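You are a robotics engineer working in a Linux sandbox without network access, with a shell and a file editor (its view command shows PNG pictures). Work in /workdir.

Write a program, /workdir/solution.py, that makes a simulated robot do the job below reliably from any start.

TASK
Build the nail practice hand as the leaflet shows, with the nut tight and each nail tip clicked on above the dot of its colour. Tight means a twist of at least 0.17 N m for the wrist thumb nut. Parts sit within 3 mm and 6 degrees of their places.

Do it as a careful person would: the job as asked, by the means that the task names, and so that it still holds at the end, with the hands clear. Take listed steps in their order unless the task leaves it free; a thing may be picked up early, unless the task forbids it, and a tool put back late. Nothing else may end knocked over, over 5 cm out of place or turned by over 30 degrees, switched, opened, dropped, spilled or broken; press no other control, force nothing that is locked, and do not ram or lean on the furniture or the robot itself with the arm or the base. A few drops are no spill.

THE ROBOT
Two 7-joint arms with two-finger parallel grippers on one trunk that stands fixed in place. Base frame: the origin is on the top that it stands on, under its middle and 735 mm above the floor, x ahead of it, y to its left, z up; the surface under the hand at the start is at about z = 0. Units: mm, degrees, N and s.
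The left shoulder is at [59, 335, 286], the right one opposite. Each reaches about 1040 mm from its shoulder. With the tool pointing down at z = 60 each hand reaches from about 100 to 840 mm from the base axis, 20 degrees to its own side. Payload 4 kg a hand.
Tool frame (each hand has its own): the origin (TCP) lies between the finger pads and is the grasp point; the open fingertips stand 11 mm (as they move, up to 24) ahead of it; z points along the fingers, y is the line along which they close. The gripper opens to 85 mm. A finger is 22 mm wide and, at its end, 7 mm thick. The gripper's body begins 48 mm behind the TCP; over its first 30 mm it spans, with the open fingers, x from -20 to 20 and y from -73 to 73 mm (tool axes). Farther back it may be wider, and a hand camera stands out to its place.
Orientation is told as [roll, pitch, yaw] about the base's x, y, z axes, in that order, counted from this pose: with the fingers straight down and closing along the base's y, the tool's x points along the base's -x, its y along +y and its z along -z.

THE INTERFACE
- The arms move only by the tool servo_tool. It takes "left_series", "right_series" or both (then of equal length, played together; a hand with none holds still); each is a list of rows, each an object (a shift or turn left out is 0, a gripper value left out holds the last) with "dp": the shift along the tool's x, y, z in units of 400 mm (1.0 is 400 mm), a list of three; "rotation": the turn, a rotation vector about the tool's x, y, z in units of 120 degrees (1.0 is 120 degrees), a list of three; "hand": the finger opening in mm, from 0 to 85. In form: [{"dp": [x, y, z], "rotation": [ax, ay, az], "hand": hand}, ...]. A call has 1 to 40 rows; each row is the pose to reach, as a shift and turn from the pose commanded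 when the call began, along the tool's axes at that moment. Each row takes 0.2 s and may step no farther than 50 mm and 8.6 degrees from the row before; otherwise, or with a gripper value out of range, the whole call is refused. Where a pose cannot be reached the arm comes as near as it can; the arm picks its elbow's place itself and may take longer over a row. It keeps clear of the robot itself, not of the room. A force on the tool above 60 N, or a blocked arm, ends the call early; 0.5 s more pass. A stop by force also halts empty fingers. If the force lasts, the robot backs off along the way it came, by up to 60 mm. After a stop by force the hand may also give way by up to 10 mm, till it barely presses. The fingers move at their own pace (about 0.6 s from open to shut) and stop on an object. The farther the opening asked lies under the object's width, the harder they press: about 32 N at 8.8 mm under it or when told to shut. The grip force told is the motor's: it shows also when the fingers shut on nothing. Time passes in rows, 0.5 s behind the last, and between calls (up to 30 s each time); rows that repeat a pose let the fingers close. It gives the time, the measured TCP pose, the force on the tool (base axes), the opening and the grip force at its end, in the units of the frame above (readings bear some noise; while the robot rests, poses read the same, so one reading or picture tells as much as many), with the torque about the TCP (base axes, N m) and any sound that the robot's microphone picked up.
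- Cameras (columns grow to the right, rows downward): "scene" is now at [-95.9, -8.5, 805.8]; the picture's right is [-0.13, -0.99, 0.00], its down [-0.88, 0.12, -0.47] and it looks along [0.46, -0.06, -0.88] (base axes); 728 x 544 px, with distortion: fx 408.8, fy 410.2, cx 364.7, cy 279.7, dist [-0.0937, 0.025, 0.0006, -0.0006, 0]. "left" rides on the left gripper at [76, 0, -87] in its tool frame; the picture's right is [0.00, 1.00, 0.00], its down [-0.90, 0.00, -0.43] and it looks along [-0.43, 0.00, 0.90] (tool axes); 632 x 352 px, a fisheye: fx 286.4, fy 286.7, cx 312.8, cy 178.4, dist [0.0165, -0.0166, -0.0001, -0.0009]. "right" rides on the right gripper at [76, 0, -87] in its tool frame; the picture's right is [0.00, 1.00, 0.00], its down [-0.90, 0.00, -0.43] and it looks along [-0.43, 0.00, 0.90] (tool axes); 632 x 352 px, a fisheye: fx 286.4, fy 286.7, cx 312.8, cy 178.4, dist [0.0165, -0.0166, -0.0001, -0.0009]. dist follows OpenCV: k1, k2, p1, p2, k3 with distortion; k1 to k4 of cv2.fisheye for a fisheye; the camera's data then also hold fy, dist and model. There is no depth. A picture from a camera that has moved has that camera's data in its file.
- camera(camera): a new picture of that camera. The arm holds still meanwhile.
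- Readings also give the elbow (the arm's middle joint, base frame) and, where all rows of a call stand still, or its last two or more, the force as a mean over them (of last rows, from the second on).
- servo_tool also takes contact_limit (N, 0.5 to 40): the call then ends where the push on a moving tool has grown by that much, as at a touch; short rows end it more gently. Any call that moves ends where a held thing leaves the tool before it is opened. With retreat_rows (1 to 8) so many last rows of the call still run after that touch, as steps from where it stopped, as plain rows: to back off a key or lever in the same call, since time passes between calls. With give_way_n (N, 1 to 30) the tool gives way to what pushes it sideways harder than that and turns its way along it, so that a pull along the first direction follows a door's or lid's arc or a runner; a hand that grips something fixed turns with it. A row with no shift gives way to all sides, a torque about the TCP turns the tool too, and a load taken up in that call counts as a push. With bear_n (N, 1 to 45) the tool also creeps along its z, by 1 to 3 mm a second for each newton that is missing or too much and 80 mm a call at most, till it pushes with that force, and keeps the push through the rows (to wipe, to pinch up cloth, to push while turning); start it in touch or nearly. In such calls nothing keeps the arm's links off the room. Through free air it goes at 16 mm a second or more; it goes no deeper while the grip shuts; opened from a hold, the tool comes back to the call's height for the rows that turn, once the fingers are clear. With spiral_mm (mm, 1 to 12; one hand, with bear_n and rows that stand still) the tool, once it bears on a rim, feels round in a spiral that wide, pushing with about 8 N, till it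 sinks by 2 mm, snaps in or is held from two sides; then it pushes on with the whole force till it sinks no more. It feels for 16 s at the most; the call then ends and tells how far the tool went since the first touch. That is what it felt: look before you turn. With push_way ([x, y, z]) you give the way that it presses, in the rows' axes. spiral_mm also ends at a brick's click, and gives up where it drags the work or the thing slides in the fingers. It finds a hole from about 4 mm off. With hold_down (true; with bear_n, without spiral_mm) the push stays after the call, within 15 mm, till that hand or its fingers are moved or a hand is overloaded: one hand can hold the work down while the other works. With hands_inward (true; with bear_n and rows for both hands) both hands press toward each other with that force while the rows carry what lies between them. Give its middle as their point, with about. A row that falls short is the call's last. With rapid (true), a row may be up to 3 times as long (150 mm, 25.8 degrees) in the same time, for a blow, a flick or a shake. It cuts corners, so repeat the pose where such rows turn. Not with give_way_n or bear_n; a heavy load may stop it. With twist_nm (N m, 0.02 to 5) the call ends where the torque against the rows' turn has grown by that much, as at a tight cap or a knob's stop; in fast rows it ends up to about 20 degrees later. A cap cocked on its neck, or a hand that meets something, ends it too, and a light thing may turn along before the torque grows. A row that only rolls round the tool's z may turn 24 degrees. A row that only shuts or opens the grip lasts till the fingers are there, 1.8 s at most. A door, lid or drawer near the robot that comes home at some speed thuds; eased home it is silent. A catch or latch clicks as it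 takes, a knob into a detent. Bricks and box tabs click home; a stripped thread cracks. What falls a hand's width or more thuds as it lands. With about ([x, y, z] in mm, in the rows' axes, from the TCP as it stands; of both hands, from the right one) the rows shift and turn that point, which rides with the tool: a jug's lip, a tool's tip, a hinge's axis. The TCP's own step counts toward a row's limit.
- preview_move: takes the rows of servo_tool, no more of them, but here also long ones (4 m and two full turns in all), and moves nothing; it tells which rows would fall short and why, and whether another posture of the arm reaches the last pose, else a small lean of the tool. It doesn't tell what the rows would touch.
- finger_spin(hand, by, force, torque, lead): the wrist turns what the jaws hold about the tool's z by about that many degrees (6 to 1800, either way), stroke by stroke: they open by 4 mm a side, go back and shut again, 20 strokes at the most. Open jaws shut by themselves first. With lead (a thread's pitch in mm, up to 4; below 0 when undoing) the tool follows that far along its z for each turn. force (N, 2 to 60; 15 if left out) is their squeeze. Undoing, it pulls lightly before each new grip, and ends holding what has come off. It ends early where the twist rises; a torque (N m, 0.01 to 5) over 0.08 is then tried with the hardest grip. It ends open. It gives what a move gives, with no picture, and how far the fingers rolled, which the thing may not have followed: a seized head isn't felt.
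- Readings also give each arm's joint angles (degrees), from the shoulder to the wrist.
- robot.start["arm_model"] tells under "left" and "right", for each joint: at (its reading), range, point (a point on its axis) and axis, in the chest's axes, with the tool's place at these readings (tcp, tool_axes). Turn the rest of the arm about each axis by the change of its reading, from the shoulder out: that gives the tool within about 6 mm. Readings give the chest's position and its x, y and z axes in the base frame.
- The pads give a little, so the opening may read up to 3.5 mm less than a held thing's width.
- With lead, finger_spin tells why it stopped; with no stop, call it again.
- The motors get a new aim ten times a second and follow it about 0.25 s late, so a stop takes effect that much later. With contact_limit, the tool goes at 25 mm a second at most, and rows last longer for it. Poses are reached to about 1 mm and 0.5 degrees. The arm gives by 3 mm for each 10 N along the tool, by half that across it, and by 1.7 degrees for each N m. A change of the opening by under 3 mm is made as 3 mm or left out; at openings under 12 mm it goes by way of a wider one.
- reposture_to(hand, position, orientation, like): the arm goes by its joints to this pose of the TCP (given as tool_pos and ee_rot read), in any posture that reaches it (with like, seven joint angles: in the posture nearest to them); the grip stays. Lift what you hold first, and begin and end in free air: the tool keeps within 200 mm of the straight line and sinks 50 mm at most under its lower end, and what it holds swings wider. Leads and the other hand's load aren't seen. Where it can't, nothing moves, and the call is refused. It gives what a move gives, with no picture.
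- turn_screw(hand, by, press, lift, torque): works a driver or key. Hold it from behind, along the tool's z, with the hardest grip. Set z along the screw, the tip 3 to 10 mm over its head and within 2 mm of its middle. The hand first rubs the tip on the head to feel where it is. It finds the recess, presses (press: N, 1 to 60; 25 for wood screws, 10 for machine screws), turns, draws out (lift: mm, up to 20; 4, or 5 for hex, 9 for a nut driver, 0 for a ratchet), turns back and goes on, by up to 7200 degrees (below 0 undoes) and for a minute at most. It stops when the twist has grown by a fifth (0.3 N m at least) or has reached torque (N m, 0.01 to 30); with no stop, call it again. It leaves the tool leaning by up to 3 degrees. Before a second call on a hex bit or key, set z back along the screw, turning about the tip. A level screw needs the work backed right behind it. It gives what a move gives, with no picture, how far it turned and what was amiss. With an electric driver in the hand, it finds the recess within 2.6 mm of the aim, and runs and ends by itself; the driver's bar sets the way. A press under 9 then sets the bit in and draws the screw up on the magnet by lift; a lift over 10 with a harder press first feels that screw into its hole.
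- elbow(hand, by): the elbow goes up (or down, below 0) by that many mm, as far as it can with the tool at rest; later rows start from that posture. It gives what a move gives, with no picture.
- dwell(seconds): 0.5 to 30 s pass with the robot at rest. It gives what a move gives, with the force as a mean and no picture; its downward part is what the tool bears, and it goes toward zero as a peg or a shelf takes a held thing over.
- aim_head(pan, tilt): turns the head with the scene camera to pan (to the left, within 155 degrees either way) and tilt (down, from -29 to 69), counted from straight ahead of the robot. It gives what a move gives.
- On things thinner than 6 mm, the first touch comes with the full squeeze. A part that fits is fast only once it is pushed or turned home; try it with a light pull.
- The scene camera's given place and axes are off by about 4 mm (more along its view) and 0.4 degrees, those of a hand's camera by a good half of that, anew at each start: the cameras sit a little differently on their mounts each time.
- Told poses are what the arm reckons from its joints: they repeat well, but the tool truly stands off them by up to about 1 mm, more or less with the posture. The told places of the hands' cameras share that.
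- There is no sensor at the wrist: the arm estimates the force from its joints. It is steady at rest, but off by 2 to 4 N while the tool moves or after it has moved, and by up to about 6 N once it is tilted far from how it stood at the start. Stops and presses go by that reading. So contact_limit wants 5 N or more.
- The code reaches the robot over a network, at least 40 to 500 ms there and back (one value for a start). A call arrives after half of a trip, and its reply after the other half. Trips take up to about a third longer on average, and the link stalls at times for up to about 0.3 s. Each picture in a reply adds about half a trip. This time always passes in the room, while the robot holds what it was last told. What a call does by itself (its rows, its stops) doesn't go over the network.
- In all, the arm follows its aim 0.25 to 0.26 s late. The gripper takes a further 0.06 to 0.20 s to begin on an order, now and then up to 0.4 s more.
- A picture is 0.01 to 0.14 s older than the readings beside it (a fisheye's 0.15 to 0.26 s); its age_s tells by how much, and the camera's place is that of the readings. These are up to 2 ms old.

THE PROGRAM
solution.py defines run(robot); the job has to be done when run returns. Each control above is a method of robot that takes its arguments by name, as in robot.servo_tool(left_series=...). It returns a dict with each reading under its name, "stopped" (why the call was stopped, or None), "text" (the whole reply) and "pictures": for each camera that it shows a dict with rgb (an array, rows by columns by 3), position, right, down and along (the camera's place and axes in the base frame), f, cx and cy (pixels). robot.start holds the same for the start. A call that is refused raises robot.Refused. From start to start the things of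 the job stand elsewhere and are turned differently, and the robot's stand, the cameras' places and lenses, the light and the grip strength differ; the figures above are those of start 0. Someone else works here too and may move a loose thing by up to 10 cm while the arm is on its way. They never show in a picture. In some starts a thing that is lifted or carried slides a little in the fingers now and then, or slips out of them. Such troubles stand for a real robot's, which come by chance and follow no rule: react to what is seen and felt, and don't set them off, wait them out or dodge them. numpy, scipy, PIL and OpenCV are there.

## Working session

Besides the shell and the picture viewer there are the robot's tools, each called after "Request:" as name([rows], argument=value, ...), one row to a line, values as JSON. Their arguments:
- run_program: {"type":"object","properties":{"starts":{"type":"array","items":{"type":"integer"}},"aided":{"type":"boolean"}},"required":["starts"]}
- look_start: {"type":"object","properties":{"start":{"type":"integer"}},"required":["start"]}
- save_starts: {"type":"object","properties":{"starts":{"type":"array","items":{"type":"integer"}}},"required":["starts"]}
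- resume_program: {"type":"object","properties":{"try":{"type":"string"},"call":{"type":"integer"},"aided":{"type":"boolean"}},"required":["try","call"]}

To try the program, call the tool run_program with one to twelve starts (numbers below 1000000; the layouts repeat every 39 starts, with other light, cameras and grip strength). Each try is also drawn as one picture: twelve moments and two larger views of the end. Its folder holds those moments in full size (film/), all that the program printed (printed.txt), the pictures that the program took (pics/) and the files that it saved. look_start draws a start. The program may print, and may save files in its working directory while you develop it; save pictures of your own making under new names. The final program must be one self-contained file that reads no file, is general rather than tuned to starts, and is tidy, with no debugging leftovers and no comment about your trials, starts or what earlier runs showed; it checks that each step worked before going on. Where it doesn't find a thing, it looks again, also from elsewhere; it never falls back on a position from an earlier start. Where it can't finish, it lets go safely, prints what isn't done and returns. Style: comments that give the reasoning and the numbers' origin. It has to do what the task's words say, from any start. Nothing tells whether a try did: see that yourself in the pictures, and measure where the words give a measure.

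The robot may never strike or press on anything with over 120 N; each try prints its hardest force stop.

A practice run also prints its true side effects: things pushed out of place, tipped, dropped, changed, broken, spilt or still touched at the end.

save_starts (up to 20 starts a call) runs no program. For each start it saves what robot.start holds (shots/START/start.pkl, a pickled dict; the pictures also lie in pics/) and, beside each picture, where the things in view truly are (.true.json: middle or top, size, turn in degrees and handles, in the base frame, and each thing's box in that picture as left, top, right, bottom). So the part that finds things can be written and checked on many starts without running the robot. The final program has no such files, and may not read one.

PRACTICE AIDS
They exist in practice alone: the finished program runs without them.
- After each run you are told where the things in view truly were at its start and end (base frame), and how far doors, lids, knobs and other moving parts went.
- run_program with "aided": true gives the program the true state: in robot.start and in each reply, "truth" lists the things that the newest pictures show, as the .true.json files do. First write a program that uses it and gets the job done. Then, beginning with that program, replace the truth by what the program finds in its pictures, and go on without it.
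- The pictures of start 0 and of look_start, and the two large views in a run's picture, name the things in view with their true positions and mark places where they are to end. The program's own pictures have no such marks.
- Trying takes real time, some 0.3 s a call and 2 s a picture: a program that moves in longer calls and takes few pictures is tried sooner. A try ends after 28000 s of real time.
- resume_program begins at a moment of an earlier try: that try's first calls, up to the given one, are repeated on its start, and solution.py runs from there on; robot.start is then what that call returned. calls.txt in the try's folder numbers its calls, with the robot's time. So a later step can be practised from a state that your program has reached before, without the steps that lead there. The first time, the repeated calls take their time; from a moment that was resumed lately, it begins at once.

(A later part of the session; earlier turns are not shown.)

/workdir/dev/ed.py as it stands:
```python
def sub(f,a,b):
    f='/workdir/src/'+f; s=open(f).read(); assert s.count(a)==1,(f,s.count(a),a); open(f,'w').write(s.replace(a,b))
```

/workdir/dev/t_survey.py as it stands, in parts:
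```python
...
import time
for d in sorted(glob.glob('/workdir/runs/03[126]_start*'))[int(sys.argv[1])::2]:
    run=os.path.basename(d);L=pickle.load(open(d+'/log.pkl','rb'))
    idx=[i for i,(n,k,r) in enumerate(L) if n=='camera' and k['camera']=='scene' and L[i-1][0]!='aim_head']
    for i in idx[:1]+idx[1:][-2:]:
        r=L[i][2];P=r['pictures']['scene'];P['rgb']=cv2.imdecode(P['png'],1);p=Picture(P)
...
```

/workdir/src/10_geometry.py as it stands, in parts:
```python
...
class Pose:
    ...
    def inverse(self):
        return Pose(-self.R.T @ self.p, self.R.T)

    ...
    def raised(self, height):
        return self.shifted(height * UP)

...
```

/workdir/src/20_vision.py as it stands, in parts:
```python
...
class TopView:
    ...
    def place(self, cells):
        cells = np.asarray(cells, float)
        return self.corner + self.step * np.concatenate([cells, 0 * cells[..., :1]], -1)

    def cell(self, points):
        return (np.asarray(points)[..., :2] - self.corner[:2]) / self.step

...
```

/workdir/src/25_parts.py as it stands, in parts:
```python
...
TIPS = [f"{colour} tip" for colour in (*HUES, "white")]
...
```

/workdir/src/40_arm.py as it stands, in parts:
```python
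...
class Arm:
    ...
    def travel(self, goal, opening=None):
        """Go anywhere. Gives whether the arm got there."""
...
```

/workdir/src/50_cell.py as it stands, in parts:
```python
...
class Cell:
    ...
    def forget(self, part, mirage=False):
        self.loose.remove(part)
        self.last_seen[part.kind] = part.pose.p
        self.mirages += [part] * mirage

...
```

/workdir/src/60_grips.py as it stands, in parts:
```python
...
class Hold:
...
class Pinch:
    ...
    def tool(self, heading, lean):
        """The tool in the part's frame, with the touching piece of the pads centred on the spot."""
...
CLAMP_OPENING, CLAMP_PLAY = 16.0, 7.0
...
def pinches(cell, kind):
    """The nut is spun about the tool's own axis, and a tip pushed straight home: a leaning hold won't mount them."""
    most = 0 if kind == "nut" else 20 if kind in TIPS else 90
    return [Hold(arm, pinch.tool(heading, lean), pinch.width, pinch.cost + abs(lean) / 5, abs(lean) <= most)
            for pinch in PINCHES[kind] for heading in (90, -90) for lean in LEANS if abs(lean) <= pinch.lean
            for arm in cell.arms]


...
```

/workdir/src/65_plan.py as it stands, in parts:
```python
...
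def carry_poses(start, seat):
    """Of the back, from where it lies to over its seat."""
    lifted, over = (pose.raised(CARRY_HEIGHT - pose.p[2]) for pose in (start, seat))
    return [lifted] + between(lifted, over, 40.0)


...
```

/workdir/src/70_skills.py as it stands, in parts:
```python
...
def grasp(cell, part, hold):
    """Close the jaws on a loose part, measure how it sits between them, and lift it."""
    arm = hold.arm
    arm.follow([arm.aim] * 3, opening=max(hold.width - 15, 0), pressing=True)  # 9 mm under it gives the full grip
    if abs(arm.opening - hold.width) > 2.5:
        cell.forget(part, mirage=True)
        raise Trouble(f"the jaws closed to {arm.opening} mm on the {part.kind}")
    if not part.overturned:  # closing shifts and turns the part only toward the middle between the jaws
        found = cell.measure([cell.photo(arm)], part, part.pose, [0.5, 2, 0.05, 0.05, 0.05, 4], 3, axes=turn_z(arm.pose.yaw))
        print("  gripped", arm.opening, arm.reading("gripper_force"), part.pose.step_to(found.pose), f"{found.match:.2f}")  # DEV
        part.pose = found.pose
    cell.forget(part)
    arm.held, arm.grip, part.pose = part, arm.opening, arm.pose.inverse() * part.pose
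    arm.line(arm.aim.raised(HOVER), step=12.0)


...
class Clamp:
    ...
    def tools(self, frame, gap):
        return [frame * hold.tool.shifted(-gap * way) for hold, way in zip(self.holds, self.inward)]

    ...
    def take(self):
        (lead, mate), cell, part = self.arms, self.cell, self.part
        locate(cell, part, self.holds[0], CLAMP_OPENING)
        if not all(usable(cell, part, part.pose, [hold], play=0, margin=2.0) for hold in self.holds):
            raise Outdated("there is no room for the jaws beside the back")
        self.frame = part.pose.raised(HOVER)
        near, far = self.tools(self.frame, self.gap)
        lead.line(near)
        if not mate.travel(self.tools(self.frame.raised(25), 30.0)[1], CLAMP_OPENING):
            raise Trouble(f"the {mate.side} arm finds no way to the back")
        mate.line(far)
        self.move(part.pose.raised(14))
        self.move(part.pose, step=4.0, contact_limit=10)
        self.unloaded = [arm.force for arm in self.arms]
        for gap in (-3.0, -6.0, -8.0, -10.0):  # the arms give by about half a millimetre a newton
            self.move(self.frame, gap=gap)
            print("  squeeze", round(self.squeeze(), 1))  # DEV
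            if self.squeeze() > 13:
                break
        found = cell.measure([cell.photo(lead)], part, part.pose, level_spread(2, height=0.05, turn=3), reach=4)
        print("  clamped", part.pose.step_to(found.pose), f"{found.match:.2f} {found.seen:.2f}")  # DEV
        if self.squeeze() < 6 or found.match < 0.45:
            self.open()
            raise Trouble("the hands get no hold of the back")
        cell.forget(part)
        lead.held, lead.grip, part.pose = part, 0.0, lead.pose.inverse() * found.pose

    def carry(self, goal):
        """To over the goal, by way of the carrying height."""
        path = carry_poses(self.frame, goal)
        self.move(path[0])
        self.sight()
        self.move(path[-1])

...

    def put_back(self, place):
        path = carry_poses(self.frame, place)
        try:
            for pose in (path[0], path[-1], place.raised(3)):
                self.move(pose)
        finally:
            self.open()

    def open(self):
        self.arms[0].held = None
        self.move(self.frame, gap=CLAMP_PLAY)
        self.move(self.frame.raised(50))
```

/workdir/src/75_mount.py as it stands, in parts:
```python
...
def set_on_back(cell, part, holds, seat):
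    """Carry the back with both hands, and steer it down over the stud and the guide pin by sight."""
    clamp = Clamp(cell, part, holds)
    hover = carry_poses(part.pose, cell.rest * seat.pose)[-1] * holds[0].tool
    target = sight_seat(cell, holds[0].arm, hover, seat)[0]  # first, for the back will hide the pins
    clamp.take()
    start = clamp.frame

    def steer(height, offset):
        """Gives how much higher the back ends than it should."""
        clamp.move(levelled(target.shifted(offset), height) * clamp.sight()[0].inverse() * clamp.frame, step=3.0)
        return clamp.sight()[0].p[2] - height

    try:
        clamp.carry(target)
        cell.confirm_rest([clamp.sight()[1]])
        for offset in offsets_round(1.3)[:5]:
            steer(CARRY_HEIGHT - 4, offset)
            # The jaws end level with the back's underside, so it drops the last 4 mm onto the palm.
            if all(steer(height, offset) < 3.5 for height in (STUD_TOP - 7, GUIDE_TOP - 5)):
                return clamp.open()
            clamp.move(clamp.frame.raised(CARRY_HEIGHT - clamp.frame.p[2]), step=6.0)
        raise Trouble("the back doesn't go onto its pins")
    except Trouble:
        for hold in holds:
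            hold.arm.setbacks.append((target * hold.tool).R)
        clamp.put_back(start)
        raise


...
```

```bash
cd /workdir && cat src/40_arm.py
```

```text
# --------------------------------------------------------------------------
# The arms: reach, clearance and moves
# --------------------------------------------------------------------------
SIDES = {"left": 1, "right": -1}
SHOULDER = np.array([60.0, 330.0, 285.7])  # the left one; these lengths are those of arm_model
UPPER_ARM, FOREARM, WRIST_TO_TCP = 420.8, 314.3, 309.5
JOINT_RANGE = np.array([175, 126, 175, 145, 175, 117, 175])
# Shoulder to wrist: the elbow's stops allow 243 to 735 mm; the rest is room for corrections.
NEAREST, FARTHEST = 256.0, 724.0
SWIVELS = np.arange(-45.0, 61.0, 7.5)  # of the elbow round the shoulder-wrist line, outward from on top
CAMERA_ON_TOOL = np.array([76.0, 0.0, -87.0])
JAW_WIDTH, JAW_THICK, WIDE_OPEN = 22.0, 7.0, 85.0
SIDE_LIMIT = 790.0  # no part of an arm goes farther sideways: a wall may stand at the table's end
FURNITURE_TOP = 330.0  # a counter beside the table, with what stands on it
PARK_HEIGHT = 430.0
SWEEP_STEP = np.array([36.0, 4.0, 36.0, 7.0, 7.0, 7.0])  # about one row's worth of each number of `to_sweep`


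def fingertip_reach(opening):
    """How far the fingertips stand ahead of the TCP (measured by touching the table)."""
    return np.interp(opening, [0, 15, 25, 40, 60, 74, 85], [24.0, 24.0, 23.6, 22.3, 18.5, 14.6, 10.6])


@functools.cache
def jaw_points(opening):
    """Points all over the lower parts of both jaws."""
    tip = fingertip_reach(opening)
    return np.array([(x, side * (opening / 2 + depth * (JAW_THICK + 0.15 * up + 0.8 * max(up - 39, 0))), tip - up)
                     for x in np.linspace(-JAW_WIDTH / 2, JAW_WIDTH / 2, 7) for side in (1, -1)
                     for depth in (0, 0.5, 1) for up in (0, 4, 9, 15, 22, 30, 39, 48, 57)])


def gripper_balls(opening):
    """Balls (x, y, z, radius) that cover the two jaws behind their pads, the gripper, its cameras and the wrist."""
    y = opening / 2 + 10
    return np.array([(0, y, -15, 17), (0, -y, -15, 17), (0, 50, -58, 25), (0, -50, -58, 25),
                     (0, 46, -90, 24), (0, -46, -90, 24), (0, 0, -100, 42), (-38, 0, -140, 26),
                     (82, 0, -105, 27), (65, 25, -155, 35), (65, -25, -155, 35),
                     (0, 0, -170, 50), (0, 0, -235, 50), (0, 0, -300, 52)], float)


def shoulder_of(side):
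    return SHOULDER * (1, SIDES[side], 1)


def wrist_of(tool):
    return tool.p - WRIST_TO_TCP * tool.R[:, 2]


def spin_of(side, tool):
    """How far the hand's camera is turned from pointing away from the shoulder; mostly the last joint's doing."""
    return wrap(tool.yaw + 180 - bearing(wrist_of(tool) - shoulder_of(side)))


def balls_gap(first, second):
    return (cdist(first[:, :3], second[:, :3]) - first[:, 3:] - second[:, 3]).min()


def best_posture(side, tool):
    """(discomfort, joint angles, elbow) of the easiest posture for a tool pose, or None.

    The links' small sideways offsets are left out, which is good to a degree or two.
    """
    sign, shoulder, wrist = SIDES[side], shoulder_of(side), wrist_of(tool)
    span = np.linalg.norm(wrist - shoulder)
    if not NEAREST <= span <= FARTHEST:
        return None
    axis = (wrist - shoulder) / span
    along = (UPPER_ARM ** 2 - FOREARM ** 2 + span ** 2) / (2 * span)
    # An upper arm that passes the vertical leaves the shoulder's joints half a turn round.
    outward = np.degrees(np.arccos(axis[2]) - np.arccos(along / UPPER_ARM))
    if outward < 4:
        return None
    top = UP - axis[2] * axis
    top /= np.linalg.norm(top) + 1e-9
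    swivel = np.radians(SWIVELS)[:, None]
    elbows = shoulder + along * axis + np.sqrt(UPPER_ARM ** 2 - along ** 2) * (
        np.cos(swivel) * top + np.sin(swivel) * sign * np.cross(top, axis))
    # Each pair of joints points the next link; the later links are then told in that link's axes.
    links = np.stack([elbows - shoulder, wrist - elbows, np.tile(tool.R[:, 2], (len(elbows), 1)),
                      np.tile(-tool.R[:, 0], (len(elbows), 1))])
    joints = []
    for k in range(3):
        x, y, z = links[..., 0], links[..., 1], links[..., 2]
        swing, bend = np.arctan2(y[k], x[k]), np.arctan2(np.hypot(x[k], y[k]), z[k])
        if k == 2:  # a nearly straight wrist bends the other way rather than swing half round
            other_way = (np.abs(swing) > np.pi / 2) & (bend < np.radians(45))
            swing, bend = np.where(other_way, swing - np.sign(swing) * np.pi, swing), np.where(other_way, -bend, bend)
        x, y = np.cos(swing) * x + np.sin(swing) * y, np.cos(swing) * y - np.sin(swing) * x
        links = np.stack([np.cos(bend) * x - np.sin(bend) * z, y, np.cos(bend) * z + np.sin(bend) * x], -1)
        joints += [swing * (sign if k else -sign), bend]
    joints.append(sign * np.arctan2(links[3, :, 1], links[3, :, 0]))
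    joints = np.degrees(joints).T
    room = JOINT_RANGE - np.abs(joints)
    cost = (np.abs(SWIVELS - 12) / 15 + np.maximum(25 - room[:, [0, 2, 4, 6]], 0).sum(1) / 5
            + np.maximum(10 - room[:, 5], 0) / 2 + np.maximum(15 - np.abs(joints[:, 5]), 0) / 8)
    cost[room[:, [0, 1, 2, 4, 5, 6]].min(1) < 4] = np.inf
    cost[np.abs(sign * joints[:, 6] + spin_of(side, tool)) > 180] = np.inf  # wound up by more than half a turn
    k = np.argmin(cost)
    if np.isinf(cost[k]):
        return None
    strain = (max(span - 690, 0) + max(290 - span, 0)) / 10 + max(14 - outward, 0) / 4 + max(15 - joints[k, 5], 0) / 3
    return cost[k] + strain, joints[k], elbows[k]


def to_sweep(side, tool, joints):
    """A pose as the wrist's radius, bearing and height round the shoulder, and the hand's roll, pitch and spin.

    Straight lines in these numbers keep the wrist within reach, and the last joint off its stops:
    it can't turn right round, so it tells which whole turn the spin is counted in.
    """
    wrist = wrist_of(tool) - shoulder_of(side)
    roll, pitch, yaw = Rotation.from_matrix(tool.R @ FINGERS_DOWN).as_euler("xyz", degrees=True)
    spin = -SIDES[side] * joints[6]
    spin += wrap(yaw + 180 - bearing(wrist) - spin)
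    return np.array([np.hypot(*wrist[:2]), bearing(wrist), wrist[2], roll, pitch, spin])


def from_sweep(side, place):
    radius, direction, height, roll, pitch, spin = place
    axes = Rotation.from_euler("xyz", (roll, pitch, direction + spin - 180), degrees=True).as_matrix() @ FINGERS_DOWN
    return Pose(shoulder_of(side) + radius * toward(direction) + height * UP + WRIST_TO_TCP * axes[:, 2], axes)


def connect(first, last, is_free):
    """Places from the first to the last with free legs between them, or None.

    Where the straight way is blocked, paths grow at random from both ends till two of them meet.
    """
    chance, paths = np.random.default_rng(0), ([[first]], [[last]])
    head, tail = [first], [last]
    for k in range(1500):
        if is_free(head[-1], tail[0]):
            places = head + tail
            for place in places[1:-1]:  # cut the corners that can be cut
                at = next(i for i, each in enumerate(places) if each is place)
                if is_free(places[at - 1], places[at + 1]):
                    del places[at]
            return places
        own, others = paths[k % 2], paths[1 - k % 2]
        path = own[chance.integers(len(own))]
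        place = path[-1] + SWEEP_STEP * (chance.normal(0, (2, 2, 2, 0.3, 1.5, 4)) + (0, 0, 1, 0, 0, 0))
        if is_free(path[-1], place) if own is paths[0] else is_free(place, path[-1]):
            own.append(path + [place])
            nearest = min(others, key=lambda other: np.linalg.norm((other[-1] - place) / SWEEP_STEP))
            head, tail = (own[-1], nearest[::-1]) if own is paths[0] else (nearest, own[-1][::-1])
    return None


class Arm:
    """One arm.

    Rows count from the commanded pose, which is never told, and each move ends some 0.25 mm off it
    at random. So `aim` keeps a reckoning of it that leans on the readings only bit by bit.
    """

    def __init__(self, cell, side):
        self.cell, self.robot, self.side = cell, cell.robot, side
        self.aim = self.pose
        self.mount = np.zeros(6)  # the hand camera's true place and turn against the told ones
        self.glare = 0.0  # how much of its recent pictures was overexposed; from a third on, parts get hard to tell
        self.held, self.grip = None, 0.0
        self.setbacks = []  # tool axes with which something has gone wrong, so that a retry prefers others
        # High and out to its own side, it is clear of the other arm and of the head's view.
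        place = shoulder_of(side) + 450 * toward(30 * SIDES[side])
        self.parking = tool_pose((*place[:2], PARK_HEIGHT), -60 * SIDES[side])
        self.parked_bulk = self.bulk(self.parking, best_posture(side, self.parking)[2], WIDE_OPEN)

    def reading(self, name):
        return np.array(self.cell.readings[f"{self.side}_{name}"], float)

    @property
    def pose(self):
        turn = Rotation.from_euler("xyz", self.reading("ee_rot"), degrees=True).as_matrix()
        return Pose(self.reading("tool_pos"), turn @ FINGERS_DOWN)

    @property
    def force(self):
        return self.reading("contact_force")

    @property
    def opening(self):
        return float(self.reading("opening"))

    def bulk(self, tool, elbow, opening):
        """Balls (x, y, z, radius) that cover the hand and then the arm's two long links."""
        hand, wrist, shoulder = gripper_balls(opening), wrist_of(tool), shoulder_of(self.side)
        links = [wrist + (elbow - wrist) * k / 4 for k in (1, 2, 3, 4)]
        links += [elbow + (shoulder - elbow) * k / 5 for k in (1, 2, 3)]
        return np.c_[np.vstack([tool.out(hand[:, :3]), links]), np.r_[hand[:, 3], [60.0] * 3, [72.0] * 4]]

    def discomfort(self, tool, opening=WIDE_OPEN, margin=8.0, beside=None):
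        """How awkward a pose is; infinite where it is out of reach, or too near a thing or the other arm.

        That arm is taken to be parked, unless `beside` gives its bulk.
        """
        posture = best_posture(self.side, tool)
        if posture is None:
            return np.inf
        balls, shoulder = self.bulk(tool, posture[2], opening), shoulder_of(self.side)
        hand, body = balls[:-7], balls[2:]
        gap = min((self.cell.distance_to_room(balls[:, :3], self.side) - balls[:, 3]).min(),
                  (self.cell.distance_to_work(body[:, :3]) - body[:, 3]).min(),
                  (post_distance(hand[:, :3], shoulder[:2], 52.0, shoulder[2] + 50) - hand[:, 3]).min(),
                  balls_gap(balls, self.cell.other_than(self).parked_bulk if beside is None else beside))
        if gap < margin:
            return np.inf
        setbacks = sum(np.abs(tool.R - axes).max() < 0.1 for axes in self.setbacks)
        return posture[0] + max(30 - gap, 0) / 10 + 6 * setbacks + 25 * max(self.glare - 0.33, 0)

    def rows(self, poses, opening=None):
        steps = [self.aim.inverse() * pose for pose in poses]
        return [{"dp": list(step.p / 400.0), **({} if opening is None else {"hand": float(opening)}),
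                 "rotation": list(Rotation.from_matrix(step.R).as_rotvec(degrees=True) / 120.0)} for step in steps]

    def follow(self, poses, opening=None, pressing=False, **options):
        """Go through the poses, one row each. Gives the reason for a stop, or None."""
        stopped = self.cell.call("servo_tool", **{f"{self.side}_series": self.rows(poses, opening)}, **options)["stopped"]
        off = poses[-1].step_to(self.pose)
        if stopped:
            self.aim = self.pose
        elif pressing:  # the arm gives way, so the reading says nothing of the aim
            self.aim = poses[-1]
        else:
            fell_short = np.linalg.norm(off[:3]) > 2.5 or np.linalg.norm(off[3:]) > 1.5
            self.aim = poses[-1].nudged(off if fell_short else 0.35 * off)
        if self.held and (self.opening < self.grip - 3 or "left the tool" in (stopped or "")):
            kind, self.held = self.held.kind, None
            self.cell.last_seen[kind] = self.pose.p
            self.cell.astray.add(kind)
            raise Trouble(f"the {kind} has slipped out of the jaws")
        return stopped

    def line(self, goal, step=40.0, rest=0, **options):
        """A straight move in rows of at most `step` mm and 7 degrees, then `rest` rows of standing still."""
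        return self.follow(between(self.aim, goal, step, most=40 - rest) + [goal] * rest, **options)

    def command(self, name, **arguments):
        """Any other control that moves this arm."""
        reply = self.cell.call(name, hand=self.side, **arguments)
        self.aim = self.pose
        return reply

    def set_jaws(self, opening):
        if abs(self.opening - opening) > 1.5:
            self.follow([self.aim] * 3, opening=opening, pressing=True)

    def front(self, tool, *openings):
        """Points of the jaws and of what they hold."""
        points = [jaw_points(opening) for opening in openings]
        points += [self.held.pose.out(points_of(self.held.kind))] if self.held else []
        return tool.out(np.vstack(points))

    def lowest(self, tool, *openings):
        return self.front(tool, *openings)[:, 2].min()

    def route(self, goal, opening):
        """Rows that lead to the goal clear of everything; None if there are none."""
        start, posture, other = self.aim, best_posture(self.side, goal), self.cell.other_than(self)
        if posture is None:
            return None
        beside = None if other.is_parked else other.bulk(other.pose, other.reading("elbow"), other.opening)

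        def leg(first, last):
            if abs(last[5]) > max(abs(first[5]), 185):
                return None
            poses = []
            for place in np.linspace(first, last, int(np.linalg.norm((last - first) / SWEEP_STEP)) + 2):
                pose = from_sweep(self.side, place)
                pose = pose.raised(max(self.cell.passing_height(pose.p) - self.lowest(pose, opening, self.opening), 0))
                # The ends may be tight, but in between there is room for the arm's cutting of corners.
                margin = min(3 + 0.15 * min(np.linalg.norm(pose.p - end.p) for end in (start, goal)), 20)
                if poses and (self.cell.distance_to_leaflet(self.front(pose, opening)).min() < 1.6 * margin
                              or np.isinf(self.discomfort(pose, opening, margin, beside))):
                    return None
                poses.append(pose)
            return poses

        places = connect(to_sweep(self.side, start, self.reading("joint angles")), to_sweep(self.side, goal, posture[1]), leg)
        if places is None:
            return None
        corners = [start, *itertools.chain(*(leg(a, b) for a, b in zip(places, places[1:]))), goal]
        return [row for a, b in zip(corners, corners[1:]) for row in between(a, b, 42.0, 8.0)]

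    def travel(self, goal, opening=None):
        """Go anywhere. Gives whether the arm got there."""
        rows = self.route(goal, self.opening if opening is None else opening)
        if rows is None: print("NO ROUTE", self.side, self.pose.p, heading_and_lean(self.pose), goal.p, heading_and_lean(goal))  # DEV
        if rows is None:
            return False
        while rows:  # in pieces, so that neither the hand nor the elbow strays far from the route
            count = next((max(k, 4) for k, row in enumerate(rows[:16]) if self.is_stretched(row)), 16)
            piece, rows = rows[:count], rows[count:]
            stopped = self.follow(piece, opening=opening)
            if stopped:
                raise Trouble(f"the {self.side} arm was stopped on its way: {stopped}")
            if np.linalg.norm(self.pose.p - piece[-1].p) > 15:
                print("STRAYED", self.side, self.pose.p, piece[-1].p, self.reading("joint angles"))  # DEV
                return False
            self.raise_elbow()
        self.line(goal, rest=1)
        off = self.pose.step_to(goal)
        return np.linalg.norm(off[:3]) < 5 and np.linalg.norm(off[3:]) < 3

    def is_stretched(self, tool):
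        """Reaching so far, the elbow lies low over the leaflet, and it swings most as the hand turns."""
        wrist = wrist_of(tool)
        return np.linalg.norm(wrist - shoulder_of(self.side)) > 620 and wrist[2] < 520

    @property
    def is_twisted(self):
        """A wrist that passes near the straight may end bent the other way, and then its joints soon run out."""
        return self.reading("joint angles")[5] < -45

    def raise_elbow(self):
        """The elbow drifts round the shoulder-wrist line as the hand turns; bring it back on top."""
        shoulder = shoulder_of(self.side)
        axis = wrist_of(self.pose) - shoulder
        axis /= np.linalg.norm(axis)
        out = self.reading("elbow") - shoulder
        out -= (out @ axis) * axis
        highest = np.linalg.norm(out) * np.hypot(axis[0], axis[1])
        swivel, sag = (30, 10) if self.is_stretched(self.pose) else (50, 40)
        if out[2] < np.cos(np.radians(swivel)) * highest and highest - out[2] > sag:
            print("elbow", self.side, self.reading("joint angles"))  # DEV
            self.command("elbow", by=0.97 * highest - out[2])
            print("  ->", self.reading("joint angles"))  # DEV

    @property
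    def is_parked(self):
        return np.linalg.norm(self.pose.p - self.parking.p) < 20

    def rise(self):
        self.line(self.pose.raised(max(PARK_HEIGHT - self.pose.p[2], 0)))

    def park(self):
        """Stand aside, with the joints unwound."""
        if not self.is_parked and not any(self.travel(self.parking) for _ in range(2)):
            last = self.reading("joint angles")[6]
            if abs(last) > 160:  # at its stop the last joint would end any move
                self.line(self.pose.raised(40) * flat(0, 0, 0, -45 * SIDES[self.side] * np.sign(last)))
            self.rise()
        joints = best_posture(self.side, self.parking)[1]
        angles = Rotation.from_matrix(self.parking.R @ FINGERS_DOWN).as_euler("xyz", degrees=True)
        for _ in range(3):  # the robot's own search for a way doesn't always succeed
            unwound = self.is_parked and np.abs(self.reading("joint angles") - joints).max() < 120
            # A move by the joints isn't checked against the room and may dip by 50 mm, so only up high.
            if unwound or self.pose.p[2] < FURNITURE_TOP + 50:
                break
            print("REPOSTURE", self.side, self.pose.p, self.reading("joint angles"))  # DEV
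            with contextlib.suppress(Trouble):
                self.command("reposture_to", position=list(self.parking.p), orientation=list(angles), like=list(joints))
        if not self.is_parked:
            raise Trouble(f"the {self.side} arm finds no way out")
```

```bash
cd /workdir/dev && export OMP_NUM_THREADS=1 OPENBLAS_NUM_THREADS=1 && cat > _a.py <<'E'
from ed import sub
sub('70_skills.py','''        if not mate.travel(self.tools(self.frame.raised(25), 30.0)[1], CLAMP_OPENING):
            raise''','''        approaches = self.tools(self.frame.raised(25), 30.0)[1], far  # the roomier one may be out of reach
        if not any(mate.travel(tool, CLAMP_OPENING) for tool in approaches):
            raise''')
sub('70_skills.py','''        cell.forget(part)
        lead.held, lead.grip, part.pose = part, 0.0, lead.pose.inverse() * found.pose
''','''        cell.forget(part)
        cell.taken_from = self.frame
        lead.held, lead.grip, part.pose = part, 0.0, lead.pose.inverse() * found.pose
''')
sub('70_skills.py','''    def put_back(self, place):
        path = carry_poses(self.frame, place)
        try:
            for pose in (path[0], path[-1], place.raised(3)):
''','''    def put_back(self):
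        path = carry_poses(self.frame, self.cell.taken_from)
        try:
            for pose in (path[0], path[-1], self.cell.taken_from.raised(3)):
''')
sub('75_mount.py','''    clamp.take()
    start = clamp.frame

    def steer''','''
    def steer''')
sub('75_mount.py','''    try:
        clamp.carry(target)
''','''    try:
        clamp.take()
        clamp.carry(target)
''')
sub('75_mount.py','''    except Trouble:
        for hold in holds:
            hold.arm.setbacks.append((target * hold.tool).R)
        clamp.put_back(start)
        raise
''','''    except Outdated:
        raise
    except Trouble:
        for hold in holds:
            hold.arm.setbacks.append((target * hold.tool).R)
        if holds[0].arm.held:
            clamp.put_back()
        raise
''')
sub('60_grips.py','''    most = 0 if kind == "nut" else 20 if kind in TIPS else 90
    return [Hold(arm, pinch.tool(heading, lean), pinch.width, pinch.cost + abs(lean) / 5, abs(lean) <= most)
''','''    most, dislike = (0, 0.2) if kind == "nut" else (20, 0.4) if kind in TIPS else (90, 0.2)
    return [Hold(arm, pinch.tool(heading, lean), pinch.width, pinch.cost + dislike * abs(lean), abs(lean) <= most)
''')
E
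python3 _a.py; python3 undef.py; cat > _b.py <<'E'
exec(open('t_survey.py').read().replace("glob.glob('/workdir/runs/03[126]_start*'))[int(sys.argv[1])::2]","glob.glob('/workdir/runs/036_start51'))").replace("idx[:1]+idx[1:][-2:]","idx[:1]"))
E
python3 _b.py; cd .. && ./mk.sh; cat mk.sh build.sh; cat dev/wrap.py | head -60
```

```text
undefined set()
unused {'tpose'} set()
ok 036_start51 9 0 [ 5.  4. -1.] [0.95, 0.92, 0.94] 8
2764 solution.py
#!/bin/bash
cd /workdir; ./build.sh src/[0-8]*.py dev/helpers.py dev/wrap.py
#!/bin/bash
# ./build.sh file...  -> solution.py
cd /workdir; cat "$@" > solution.py; python3 -m py_compile solution.py && wc -l solution.py


# ---- dev wrapper: records every call ----
import pickle as _pk, time as _tm, traceback as _tb
KIND={'palm piece':'palm','hand back piece':'back','wrist thumb nut':'nut','practice thumb':'thumb','practice finger':'finger','practice long finger':'long finger','practice little finger':'little finger',**{c+' nail tip':c+' tip' for c in('red','pink','purple','teal','white')}}
def tpose(t): return flat(t['centre'][0],t['centre'][1],t['foot_top_z'][0],t['yaw'])
_NOTES=[];_print=print
def print(*a,**k):
    if a and isinstance(a[0],str) and a[0].startswith(('Trying','Stopping','Going on','Not done','The hand','CRASH','Letting','The arms')): _NOTES.append(a[0].replace('Trying again: ','')[:60])
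    _print(*a,**k)
class _Rec:
    def __init__(s,robot):
        s.r=robot;s.start=robot.start;s.Refused=robot.Refused;s.log=[];s.truth=robot.start.get('truth');s.keep('start',{},robot.start)
    def keep(s,name,kw,r):
        r=dict(r)
        if r.get('pictures'): r['pictures']={c:{**{k:v for k,v in P.items() if k!='rgb'},'png':cv2.imencode('.jpg',P['rgb'],[cv2.IMWRITE_JPEG_QUALITY,globals().get('QUALITY',98),cv2.IMWRITE_JPEG_SAMPLING_FACTOR,cv2.IMWRITE_JPEG_SAMPLING_FACTOR_444])[1]} for c,P in r['pictures'].items()}
        if r.get('truth'): s.truth=r['truth']
        s.log.append((name,kw,r))
    def __getattr__(s,name):
        def f(**kw):
            if len(s.log)>globals().get('CAP',1300): raise KeyboardInterrupt("dev cap")
            try: r=getattr(s.r,name)(**kw)
            except s.Refused as e:
                s.log.append((name,kw,{'refused':str(e)}));print('REFUSED',name,e);raise
            s.keep(name,kw,r)
            extra=[l for l in r['text'].split('\n') if not l.startswith(('t:','left_','right_','chest','head pan','truth','left joints allow','right joints allow')) and 'stops so far' not in l and 'hardest press' not in l]
            if extra and name!='camera': print(f'  [{len(s.log)-1}]',name,' / '.join(extra)[:400])
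            return r
        return f
_run=run
def run(robot):
    global REC
    REC=rec=_Rec(robot);t0=_tm.time();np.set_printoptions(precision=1,suppress=True,linewidth=160)
    try: _run(rec)
    except BaseException: print(_tb.format_exc()[-600:])
    finally:
        print('.'+' '*2600+'.');print(' | '.join(_NOTES)[-500:])
        print('calls',len(rec.log),'real',round(_tm.time()-t0),'cpu',round(_tm.process_time()),'t',[r['t'] for _,_,r in rec.log if 't' in r][-1]);_pk.dump(rec.log,open('log.pkl','wb'))
```

Request:
run_program(starts=[40,42,44,46,48,50,54,56,58,59,60,62], aided=true)

```text
start 40: the program ran to its end; ended at 1180 s after 572 calls; force stops 0; side effects: none; picture: runs/037_start40/film.png
truly, at the start (base frame, mm): practice hand rest middle [335.0, 223.0, 31.0], turned -87.0 degrees; palm piece middle [419.0, 439.0, 16.0], turned -93.0 degrees; practice thumb middle [402.0, -134.0, 12.0], turned -90.0 degrees; practice finger middle [411.0, 13.0, 12.0], turned -90.0 degrees; practice long finger middle [418.0, -85.0, 12.0], turned -90.0 degrees; practice finger middle [390.0, -197.0, 12.0], turned -72.0 degrees; practice little finger middle [404.0, -36.0, 12.0], turned -90.0 degrees; hand back piece middle [426.0, 569.0, 10.0], turned -93.0 degrees; red nail tip middle [294.0, -15.0, 8.0], turned 106.0 degrees; white nail tip middle [247.0, -231.0, 4.0], turned 59.0 degrees; pink nail tip middle [281.0, -85.0, 8.0], turned -10.0 degrees; purple nail tip middle [232.0, 34.0, 4.0], turned 27.0 degrees; teal nail tip middle [310.0, -258.0, 4.0], turned 178.0 degrees; wrist thumb nut middle [319.0, 626.0, 11.0], turned 116.0 degrees; practice hand leaflet middle [652.0, 290.0, 133.0], turned -91.0 degrees; finger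 parts tray middle [385.0, -85.0, 5.0], turned -90.0 degrees
truly, at the end (base frame, mm): practice hand rest middle [335.0, 223.0, 31.0], turned -87.0 degrees; palm piece middle [381.0, 237.0, 26.0], turned -87.0 degrees; practice thumb middle [370.0, 176.0, 34.0], turned -32.0 degrees; practice finger middle [305.0, 193.0, 34.0], turned -65.0 degrees; practice long finger middle [291.0, 223.0, 34.0], turned -82.0 degrees; practice finger middle [299.0, 255.0, 34.0], turned -96.0 degrees; practice little finger middle [314.0, 285.0, 34.0], turned -114.0 degrees; hand back piece middle [381.0, 237.0, 44.0], turned -87.0 degrees; red nail tip middle [355.0, 152.0, 41.0], turned -31.0 degrees; white nail tip middle [272.0, 178.0, 41.0], turned -66.0 degrees; pink nail tip middle [248.0, 216.0, 41.0], turned -81.0 degrees; purple nail tip middle [262.0, 259.0, 41.0], turned -96.0 degrees; teal nail tip middle [287.0, 297.0, 41.0], turned -113.0 degrees; wrist thumb nut middle [414.0, 244.0, 57.0], turned 26.0 degrees; palm parts tray middle [391.0, 507.0, 5.0], turned -93.0 degrees
truly, parts that move: card reader enter key slides from 0 (shut) to 2 (open) mm: -0 at the start, -0 to -0 on the way, -0 at the end
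                                                                                                                                                                                                                                                                                                                                                                                                                                                                                                                                                                                                                                                                                                                                                                                                                                                                                                                                                                                                                                                                                                                                                                                                                                                                                                                                                                                                                                                                                                                                                                                                                                                                                                                                                                                                                                                                                                                                                                                                                                                                                                                                                                                                                                                                                                                                                                                                                                                                                                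   .
The hand is built, its nut tight and all tips clicked on.
calls 573 real 2164 cpu 168 t 1180.2

start 42: the program ran to its end; ended at 1438 s after 664 calls; force stops 0; side effects: none; picture: runs/037_start42/film.png
truly, at the start (base frame, mm): practice hand rest middle [554.0, 59.0, 31.0], turned 4.0 degrees; palm piece middle [775.0, -86.0, 16.0], turned -178.0 degrees; practice thumb middle [216.0, -52.0, 12.0], turned -180.0 degrees; practice finger middle [371.0, -39.0, 12.0], turned 150.0 degrees; practice long finger middle [265.0, -68.0, 12.0], turned -180.0 degrees; practice finger middle [167.0, -61.0, 12.0], turned -180.0 degrees; practice little finger middle [314.0, -54.0, 12.0], turned -180.0 degrees; hand back piece middle [905.0, -82.0, 10.0], turned -178.0 degrees; red nail tip middle [292.0, 55.0, 8.0], turned 175.0 degrees; white nail tip middle [186.0, 54.0, 8.0], turned -130.0 degrees; pink nail tip middle [363.0, 35.0, 8.0], turned -180.0 degrees; purple nail tip middle [239.0, 34.0, 8.0], turned 102.0 degrees; teal nail tip middle [91.0, 37.0, 4.0], turned 22.0 degrees; wrist thumb nut middle [730.0, 166.0, 7.0], turned -97.0 degrees; practice hand leaflet middle [500.0, -306.0, 133.0], turned -177.0 degrees; finger parts tray middle [265.0, -35.0, 5.0], turned -180.0 degrees
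truly, at the end (base frame, mm): practice hand rest middle [554.0, 59.0, 31.0], turned 4.0 degrees; palm piece middle [539.0, 105.0, 26.0], turned 4.0 degrees; practice thumb middle [601.0, 94.0, 34.0], turned 60.0 degrees; practice finger middle [524.0, 22.0, 34.0], turned -4.0 degrees; practice long finger middle [556.0, 14.0, 34.0], turned 11.0 degrees; practice finger middle [585.0, 30.0, 34.0], turned 27.0 degrees; practice little finger middle [493.0, 37.0, 34.0], turned -20.0 degrees; hand back piece middle [539.0, 105.0, 44.0], turned 5.0 degrees; red nail tip middle [625.0, 80.0, 41.0], turned 61.0 degrees; white nail tip middle [601.0, -2.0, 41.0], turned 28.0 degrees; pink nail tip middle [565.0, -28.0, 41.0], turned 10.0 degrees; purple nail tip middle [521.0, -14.0, 41.0], turned -5.0 degrees; teal nail tip middle [483.0, 9.0, 41.0], turned -19.0 degrees; wrist thumb nut middle [532.0, 138.0, 57.0], turned -102.0 degrees; day cream jar middle [370.0, -590.0, 217.0], turned -180.0 degrees; payment card middle [490.0, -550.0, 185.0], turned 90.0 degrees
truly, parts that move: card reader enter key slides from 0 (shut) to 2 (open) mm: -0 at the start, -0 to -0 on the way, -0 at the end; card reader five key slides from 0 (shut) to 2 (open) mm: -0 at the start, -0 to -0 on the way, -0 at the end; card reader cancel key slides from 0 (shut) to 2 (open) mm: -0 at the start, -0 to -0 on the way, -0 at the end
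                                                                                                                                                                                                                                                                                                                                                                                                                                                                                                                                                                                                                                                                                                                                                                                                                                                                                                                                                                                                                                                                                                                                                                                                                                                                                                                                                                                                                                                                                                                                                                                                                                                                                                                                                                                                                                                                                                                                                                                                                                                                                                                                                                                                                                                                                                                                                                                                                                                         .
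the finger has slipped out of the jaws. | The hand is built, its nut tight and all tips clicked on.
calls 665 real 2467 cpu 186 t 1437.8

start 44: the program ran to its end; ended at 1352 s after 586 calls; force stops 0; side effects: none; picture: runs/037_start44/film.png
truly, at the start (base frame, mm): practice hand rest middle [292.0, 207.0, 31.0], turned -84.0 degrees; palm piece middle [422.0, 454.0, 16.0], turned -86.0 degrees; practice thumb middle [394.0, -144.0, 12.0], turned -89.0 degrees; practice finger middle [393.0, 21.0, 12.0], turned 93.0 degrees; practice long finger middle [409.0, -95.0, 12.0], turned -89.0 degrees; practice finger middle [403.0, -193.0, 12.0], turned -89.0 degrees; practice little finger middle [395.0, -46.0, 12.0], turned -89.0 degrees; hand back piece middle [367.0, 599.0, 10.0], turned 75.0 degrees; red nail tip middle [175.0, -241.0, 4.0], turned 41.0 degrees; white nail tip middle [273.0, -186.0, 8.0], turned 13.0 degrees; pink nail tip middle [312.0, -7.0, 8.0], turned -144.0 degrees; purple nail tip middle [306.0, -96.0, 8.0], turned -89.0 degrees; teal nail tip middle [315.0, -164.0, 8.0], turned 172.0 degrees; wrist thumb nut middle [247.0, 557.0, 7.0], turned 157.0 degrees; practice hand leaflet middle [647.0, 175.0, 133.0], turned -91.0 degrees; finger parts tray middle [376.0, -95.0, 5.0], turned -89.0 degrees
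truly, at the end (base frame, mm): practice hand rest middle [292.0, 207.0, 31.0], turned -84.0 degrees; palm piece middle [337.0, 223.0, 26.0], turned -85.0 degrees; practice thumb middle [328.0, 161.0, 34.0], turned -28.0 degrees; practice finger middle [264.0, 176.0, 34.0], turned -62.0 degrees; practice long finger middle [248.0, 204.0, 34.0], turned -78.0 degrees; practice finger middle [254.0, 237.0, 34.0], turned -93.0 degrees; practice little finger middle [268.0, 268.0, 34.0], turned -110.0 degrees; hand back piece middle [337.0, 222.0, 44.0], turned -83.0 degrees; red nail tip middle [315.0, 136.0, 41.0], turned -29.0 degrees; white nail tip middle [232.0, 158.0, 41.0], turned -62.0 degrees; pink nail tip middle [205.0, 196.0, 41.0], turned -78.0 degrees; purple nail tip middle [218.0, 239.0, 41.0], turned -93.0 degrees; teal nail tip middle [240.0, 278.0, 41.0], turned -110.0 degrees; wrist thumb nut middle [370.0, 231.0, 57.0], turned 64.0 degrees; palm parts tray middle [386.0, 518.0, 5.0], turned -86.0 degrees
truly, parts that move: card reader enter key slides from 0 (shut) to 2 (open) mm: -0 at the start, -0 to -0 on the way, -0 at the end
                                                                                                                                                                                                                                                                                                                                                                                                                                                                                                                                                                                                                                                                                                                                                                                                                                                                                                                                                                                                                                                                                                                                                                                                                                                                        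                                                                                                                                                                                                                                                                                                                                                                                                                                                                                                                                                                                                                                                                                                                                                                                                                                                                                                                                                                                                                                                                                                                                                                                                                           .
The hand is built, its nut tight and all tips clicked on.
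calls 587 real 2336 cpu 214 t 1352.0

start 46: the program ran to its end; ended at 1078 s after 535 calls; force stops 0; side effects: none; picture: runs/037_start46/film.png
truly, at the start (base frame, mm): practice hand rest middle [303.0, 214.0, 31.0], turned -91.0 degrees; palm piece middle [365.0, 436.0, 16.0], turned -100.0 degrees; practice thumb middle [402.0, -134.0, 12.0], turned -90.0 degrees; practice finger middle [411.0, 13.0, 12.0], turned -90.0 degrees; practice long finger middle [474.0, -95.0, 12.0], turned -4.0 degrees; practice finger middle [411.0, -183.0, 12.0], turned -90.0 degrees; practice little finger middle [426.0, -64.0, 12.0], turned 174.0 degrees; hand back piece middle [387.0, 564.0, 10.0], turned -100.0 degrees; red nail tip middle [303.0, -258.0, 4.0], turned 177.0 degrees; white nail tip middle [208.0, 37.0, 4.0], turned -106.0 degrees; pink nail tip middle [315.0, 13.0, 8.0], turned -90.0 degrees; purple nail tip middle [321.0, -148.0, 8.0], turned -54.0 degrees; teal nail tip middle [255.0, -222.0, 4.0], turned -100.0 degrees; wrist thumb nut middle [273.0, 559.0, 11.0], turned -126.0 degrees; practice hand leaflet middle [645.0, 123.0, 133.0], turned -90.0 degrees; finger parts tray middle [385.0, -85.0, 5.0], turned -90.0 degrees
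truly, at the end (base frame, mm): practice hand rest middle [301.0, 215.0, 31.0], turned -91.0 degrees; palm piece middle [348.0, 226.0, 26.0], turned -91.0 degrees; practice thumb middle [333.0, 165.0, 34.0], turned -35.0 degrees; practice finger middle [268.0, 249.0, 34.0], turned -99.0 degrees; practice long finger middle [257.0, 217.0, 34.0], turned -84.0 degrees; practice finger middle [270.0, 187.0, 34.0], turned -69.0 degrees; practice little finger middle [285.0, 274.0, 35.0], turned -120.0 degrees; hand back piece middle [348.0, 226.0, 44.0], turned -91.0 degrees; red nail tip middle [317.0, 143.0, 41.0], turned -35.0 degrees; white nail tip middle [236.0, 174.0, 41.0], turned -71.0 degrees; pink nail tip middle [214.0, 213.0, 41.0], turned -85.0 degrees; purple nail tip middle [232.0, 254.0, 41.0], turned -98.0 degrees; teal nail tip middle [259.0, 289.0, 41.0], turned -118.0 degrees; wrist thumb nut middle [382.0, 230.0, 57.0], turned 136.0 degrees; palm parts tray middle [345.0, 508.0, 5.0], turned -100.0 degrees
truly, parts that move: card reader enter key slides from 0 (shut) to 2 (open) mm: -0 at the start, -0 to -0 on the way, -0 at the end
                                                                                                                                                                                                                                                                                                                                                                                                                                                                                                                                                                                                                                                                                                                                                                                                                                                                                                                                                                                                                                                                                                                                                                                                                                                                      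                                                                                                                                                                                                                                                                                                                                                                                                                                                                                                                                                                                                                                                                                                                                                                                                                                                                                                                                                                                                                                                                                                                                                                                                                             .
The hand is built, its nut tight and all tips clicked on.
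calls 536 real 2033 cpu 173 t 1078.0

start 48: the program ran to its end; ended at 1942 s after 901 calls; force stops 0; side effects: none; picture: runs/037_start48/film.png
truly, at the start (base frame, mm): practice hand rest middle [349.0, 197.0, 31.0], turned -173.0 degrees; palm piece middle [329.0, 444.0, 16.0], turned -115.0 degrees; practice thumb middle [402.0, -134.0, 12.0], turned -90.0 degrees; practice finger middle [411.0, 13.0, 12.0], turned -90.0 degrees; practice long finger middle [418.0, -85.0, 12.0], turned -90.0 degrees; practice finger middle [422.0, -181.0, 12.0], turned 100.0 degrees; practice little finger middle [404.0, -36.0, 12.0], turned -90.0 degrees; hand back piece middle [384.0, 562.0, 10.0], turned -115.0 degrees; red nail tip middle [315.0, -36.0, 8.0], turned -90.0 degrees; white nail tip middle [281.0, -164.0, 8.0], turned -65.0 degrees; pink nail tip middle [315.0, 13.0, 8.0], turned -90.0 degrees; purple nail tip middle [312.0, -235.0, 4.0], turned 104.0 degrees; teal nail tip middle [236.0, -225.0, 4.0], turned -75.0 degrees; wrist thumb nut middle [285.0, 591.0, 11.0], turned 120.0 degrees; finger parts tray middle [385.0, -85.0, 5.0], turned -90.0 degrees; practice hand leaflet middle [661.0, 175.0, 133.0], turned -87.0 degrees
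truly, at the end (base frame, mm): practice hand rest middle [348.0, 197.0, 31.0], turned -174.0 degrees; palm piece middle [365.0, 152.0, 26.0], turned -174.0 degrees; practice thumb middle [304.0, 160.0, 34.0], turned -119.0 degrees; practice finger middle [317.0, 225.0, 34.0], turned -151.0 degrees; practice long finger middle [346.0, 241.0, 34.0], turned -168.0 degrees; practice finger middle [378.0, 235.0, 34.0], turned 178.0 degrees; practice little finger middle [410.0, 222.0, 34.0], turned 161.0 degrees; hand back piece middle [365.0, 152.0, 44.0], turned -173.0 degrees; red nail tip middle [280.0, 173.0, 41.0], turned -119.0 degrees; white nail tip middle [299.0, 257.0, 41.0], turned -152.0 degrees; pink nail tip middle [337.0, 284.0, 41.0], turned -168.0 degrees; purple nail tip middle [379.0, 272.0, 41.0], turned 178.0 degrees; teal nail tip middle [419.0, 249.0, 41.0], turned 162.0 degrees; wrist thumb nut middle [373.0, 119.0, 57.0], turned -56.0 degrees; palm parts tray middle [328.0, 517.0, 5.0], turned -115.0 degrees
                                                                                                                                                                                                                                                                                                                                                                                                                                                                                                                                                                                                                                                                                                                                                                                                                                                                                                                                                                                                                                                                                                                                                                                                                                                                                                                                                                                                      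                                                                                                                                                                                                                                                                                                                                                                                                                                                                                                                                                                                                                                                                                                                                                                                                                                                                                                                                                          .
the teal tip is not seen on its seat. | the jaws don't get down beside the teal tip. | the teal tip has slipped out of the jaws. | The hand is built, its nut tight and all tips clicked on.
calls 902 real 2893 cpu 245 t 1942.0

start 50: the program ran to its end; ended at 1396 s after 669 calls; force stops 0; side effects: none; picture: runs/037_start50/film.png
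truly, at the start (base frame, mm): practice hand rest middle [313.0, 227.0, 31.0], turned -92.0 degrees; palm piece middle [379.0, 445.0, 16.0], turned -80.0 degrees; practice thumb middle [497.0, -113.0, 12.0], turned 3.0 degrees; practice finger middle [471.0, 188.0, 8.0], turned 1.0 degrees; practice long finger middle [400.0, -79.0, 12.0], turned 85.0 degrees; practice finger middle [398.0, -169.0, 12.0], turned 86.0 degrees; practice little finger middle [412.0, -43.0, 12.0], turned -90.0 degrees; hand back piece middle [357.0, 574.0, 10.0], turned -80.0 degrees; red nail tip middle [323.0, -43.0, 8.0], turned -90.0 degrees; white nail tip middle [316.0, -171.0, 8.0], turned 99.0 degrees; pink nail tip middle [230.0, 29.0, 4.0], turned -71.0 degrees; purple nail tip middle [286.0, -50.0, 8.0], turned -29.0 degrees; teal nail tip middle [323.0, -141.0, 8.0], turned -90.0 degrees; wrist thumb nut middle [272.0, 373.0, 11.0], turned 162.0 degrees; finger parts tray middle [393.0, -92.0, 5.0], turned -90.0 degrees; practice hand leaflet middle [654.0, 145.0, 133.0], turned -89.0 degrees
truly, at the end (base frame, mm): practice hand rest middle [313.0, 227.0, 31.0], turned -92.0 degrees; palm piece middle [361.0, 237.0, 26.0], turned -93.0 degrees; practice thumb middle [344.0, 177.0, 34.0], turned -37.0 degrees; practice finger middle [282.0, 201.0, 34.0], turned -70.0 degrees; practice long finger middle [269.0, 231.0, 34.0], turned -86.0 degrees; practice finger middle [281.0, 262.0, 34.0], turned -102.0 degrees; practice little finger middle [298.0, 291.0, 34.0], turned -119.0 degrees; hand back piece middle [360.0, 236.0, 44.0], turned -93.0 degrees; red nail tip middle [327.0, 155.0, 41.0], turned -36.0 degrees; white nail tip middle [247.0, 188.0, 41.0], turned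 -72.0 degrees; pink nail tip middle [226.0, 228.0, 41.0], turned -85.0 degrees; purple nail tip middle [246.0, 270.0, 41.0], turned -102.0 degrees; teal nail tip middle [273.0, 305.0, 41.0], turned -118.0 degrees; wrist thumb nut middle [394.0, 240.0, 57.0], turned 61.0 degrees; palm parts tray middle [336.0, 506.0, 5.0], turned -80.0 degrees
truly, parts that move: card reader enter key slides from 0 (shut) to 2 (open) mm: -0 at the start, -0 to -0 on the way, -0 at the end; card reader cancel key slides from 0 (shut) to 2 (open) mm: -0 at the start, -0 to -0 on the way, -0 at the end
                                                                                                                                                                                                                                                                                                                                                                                                                                                                                                                                                                                                                                                                                                                                                                                                                                                                                                                                                                                                                                                                                                                                                                                                                                                                                                                                                                                                                                                                                                                                                                                                                                                                                                                                                                                                                                                                              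                                                                                                                                                                                                                                                                                                                                                                                                                                                                                                                                                                                  .
the nut is not seen on its seat. | The hand is built, its nut tight and all tips clicked on.
calls 670 real 2374 cpu 206 t 1395.8

start 54: the program ran to its end; ended at 2256 s after 1033 calls; force stops 0; side effects: none; picture: runs/037_start54/film.png
truly, at the start (base frame, mm): practice hand rest middle [550.0, 51.0, 31.0], turned 164.0 degrees; palm piece middle [810.0, -69.0, 16.0], turned 179.0 degrees; practice thumb middle [190.0, -65.0, 12.0], turned 19.0 degrees; practice finger middle [337.0, -81.0, 12.0], turned 177.0 degrees; practice long finger middle [238.0, -83.0, 12.0], turned 177.0 degrees; practice finger middle [218.0, -4.0, 12.0], turned -95.0 degrees; practice little finger middle [288.0, -71.0, 12.0], turned 177.0 degrees; hand back piece middle [943.0, 15.0, 10.0], turned -26.0 degrees; red nail tip middle [388.0, 115.0, 4.0], turned 177.0 degrees; white nail tip middle [129.0, 108.0, 4.0], turned -122.0 degrees; pink nail tip middle [236.0, 29.0, 8.0], turned 88.0 degrees; purple nail tip middle [118.0, 59.0, 8.0], turned 10.0 degrees; teal nail tip middle [311.0, 37.0, 8.0], turned -83.0 degrees; wrist thumb nut middle [749.0, 204.0, 7.0], turned 6.0 degrees; practice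 hand leaflet middle [571.0, -294.0, 133.0], turned -180.0 degrees; finger parts tray middle [240.0, -50.0, 5.0], turned 177.0 degrees
truly, at the end (base frame, mm): practice hand rest middle [551.0, 51.0, 31.0], turned 164.0 degrees; palm piece middle [549.0, 3.0, 26.0], turned 164.0 degrees; practice thumb middle [495.0, 33.0, 34.0], turned -138.0 degrees; practice finger middle [593.0, 74.0, 34.0], turned 155.0 degrees; practice long finger middle [564.0, 93.0, 34.0], turned 172.0 degrees; practice finger middle [534.0, 92.0, 35.0], turned -167.0 degrees; practice little finger middle [617.0, 51.0, 34.0], turned 139.0 degrees; hand back piece middle [549.0, 3.0, 44.0], turned 164.0 degrees; red nail tip middle [477.0, 53.0, 41.0], turned -138.0 degrees; white nail tip middle [526.0, 127.0, 43.0], turned -172.0 degrees; pink nail tip middle [570.0, 136.0, 41.0], turned 172.0 degrees; purple nail tip middle [608.0, 107.0, 41.0], turned 156.0 degrees; teal nail tip middle [636.0, 73.0, 41.0], turned 138.0 degrees; wrist thumb nut middle [544.0, -30.0, 57.0], turned 161.0 degrees; day cream jar middle [370.0, -590.0, 217.0], turned -180.0 degrees; payment card middle [490.0, -550.0, 185.0], turned 90.0 degrees
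truly, parts that move: card reader enter key slides from 0 (shut) to 2 (open) mm: -0 at the start, -0 to -0 on the way, -0 at the end; card reader five key slides from 0 (shut) to 2 (open) mm: -0 at the start, -0 to -0 on the way, -0 at the end; card reader cancel key slides from 0 (shut) to 2 (open) mm: -0 at the start, -0 to -0 on the way, -0 at the end
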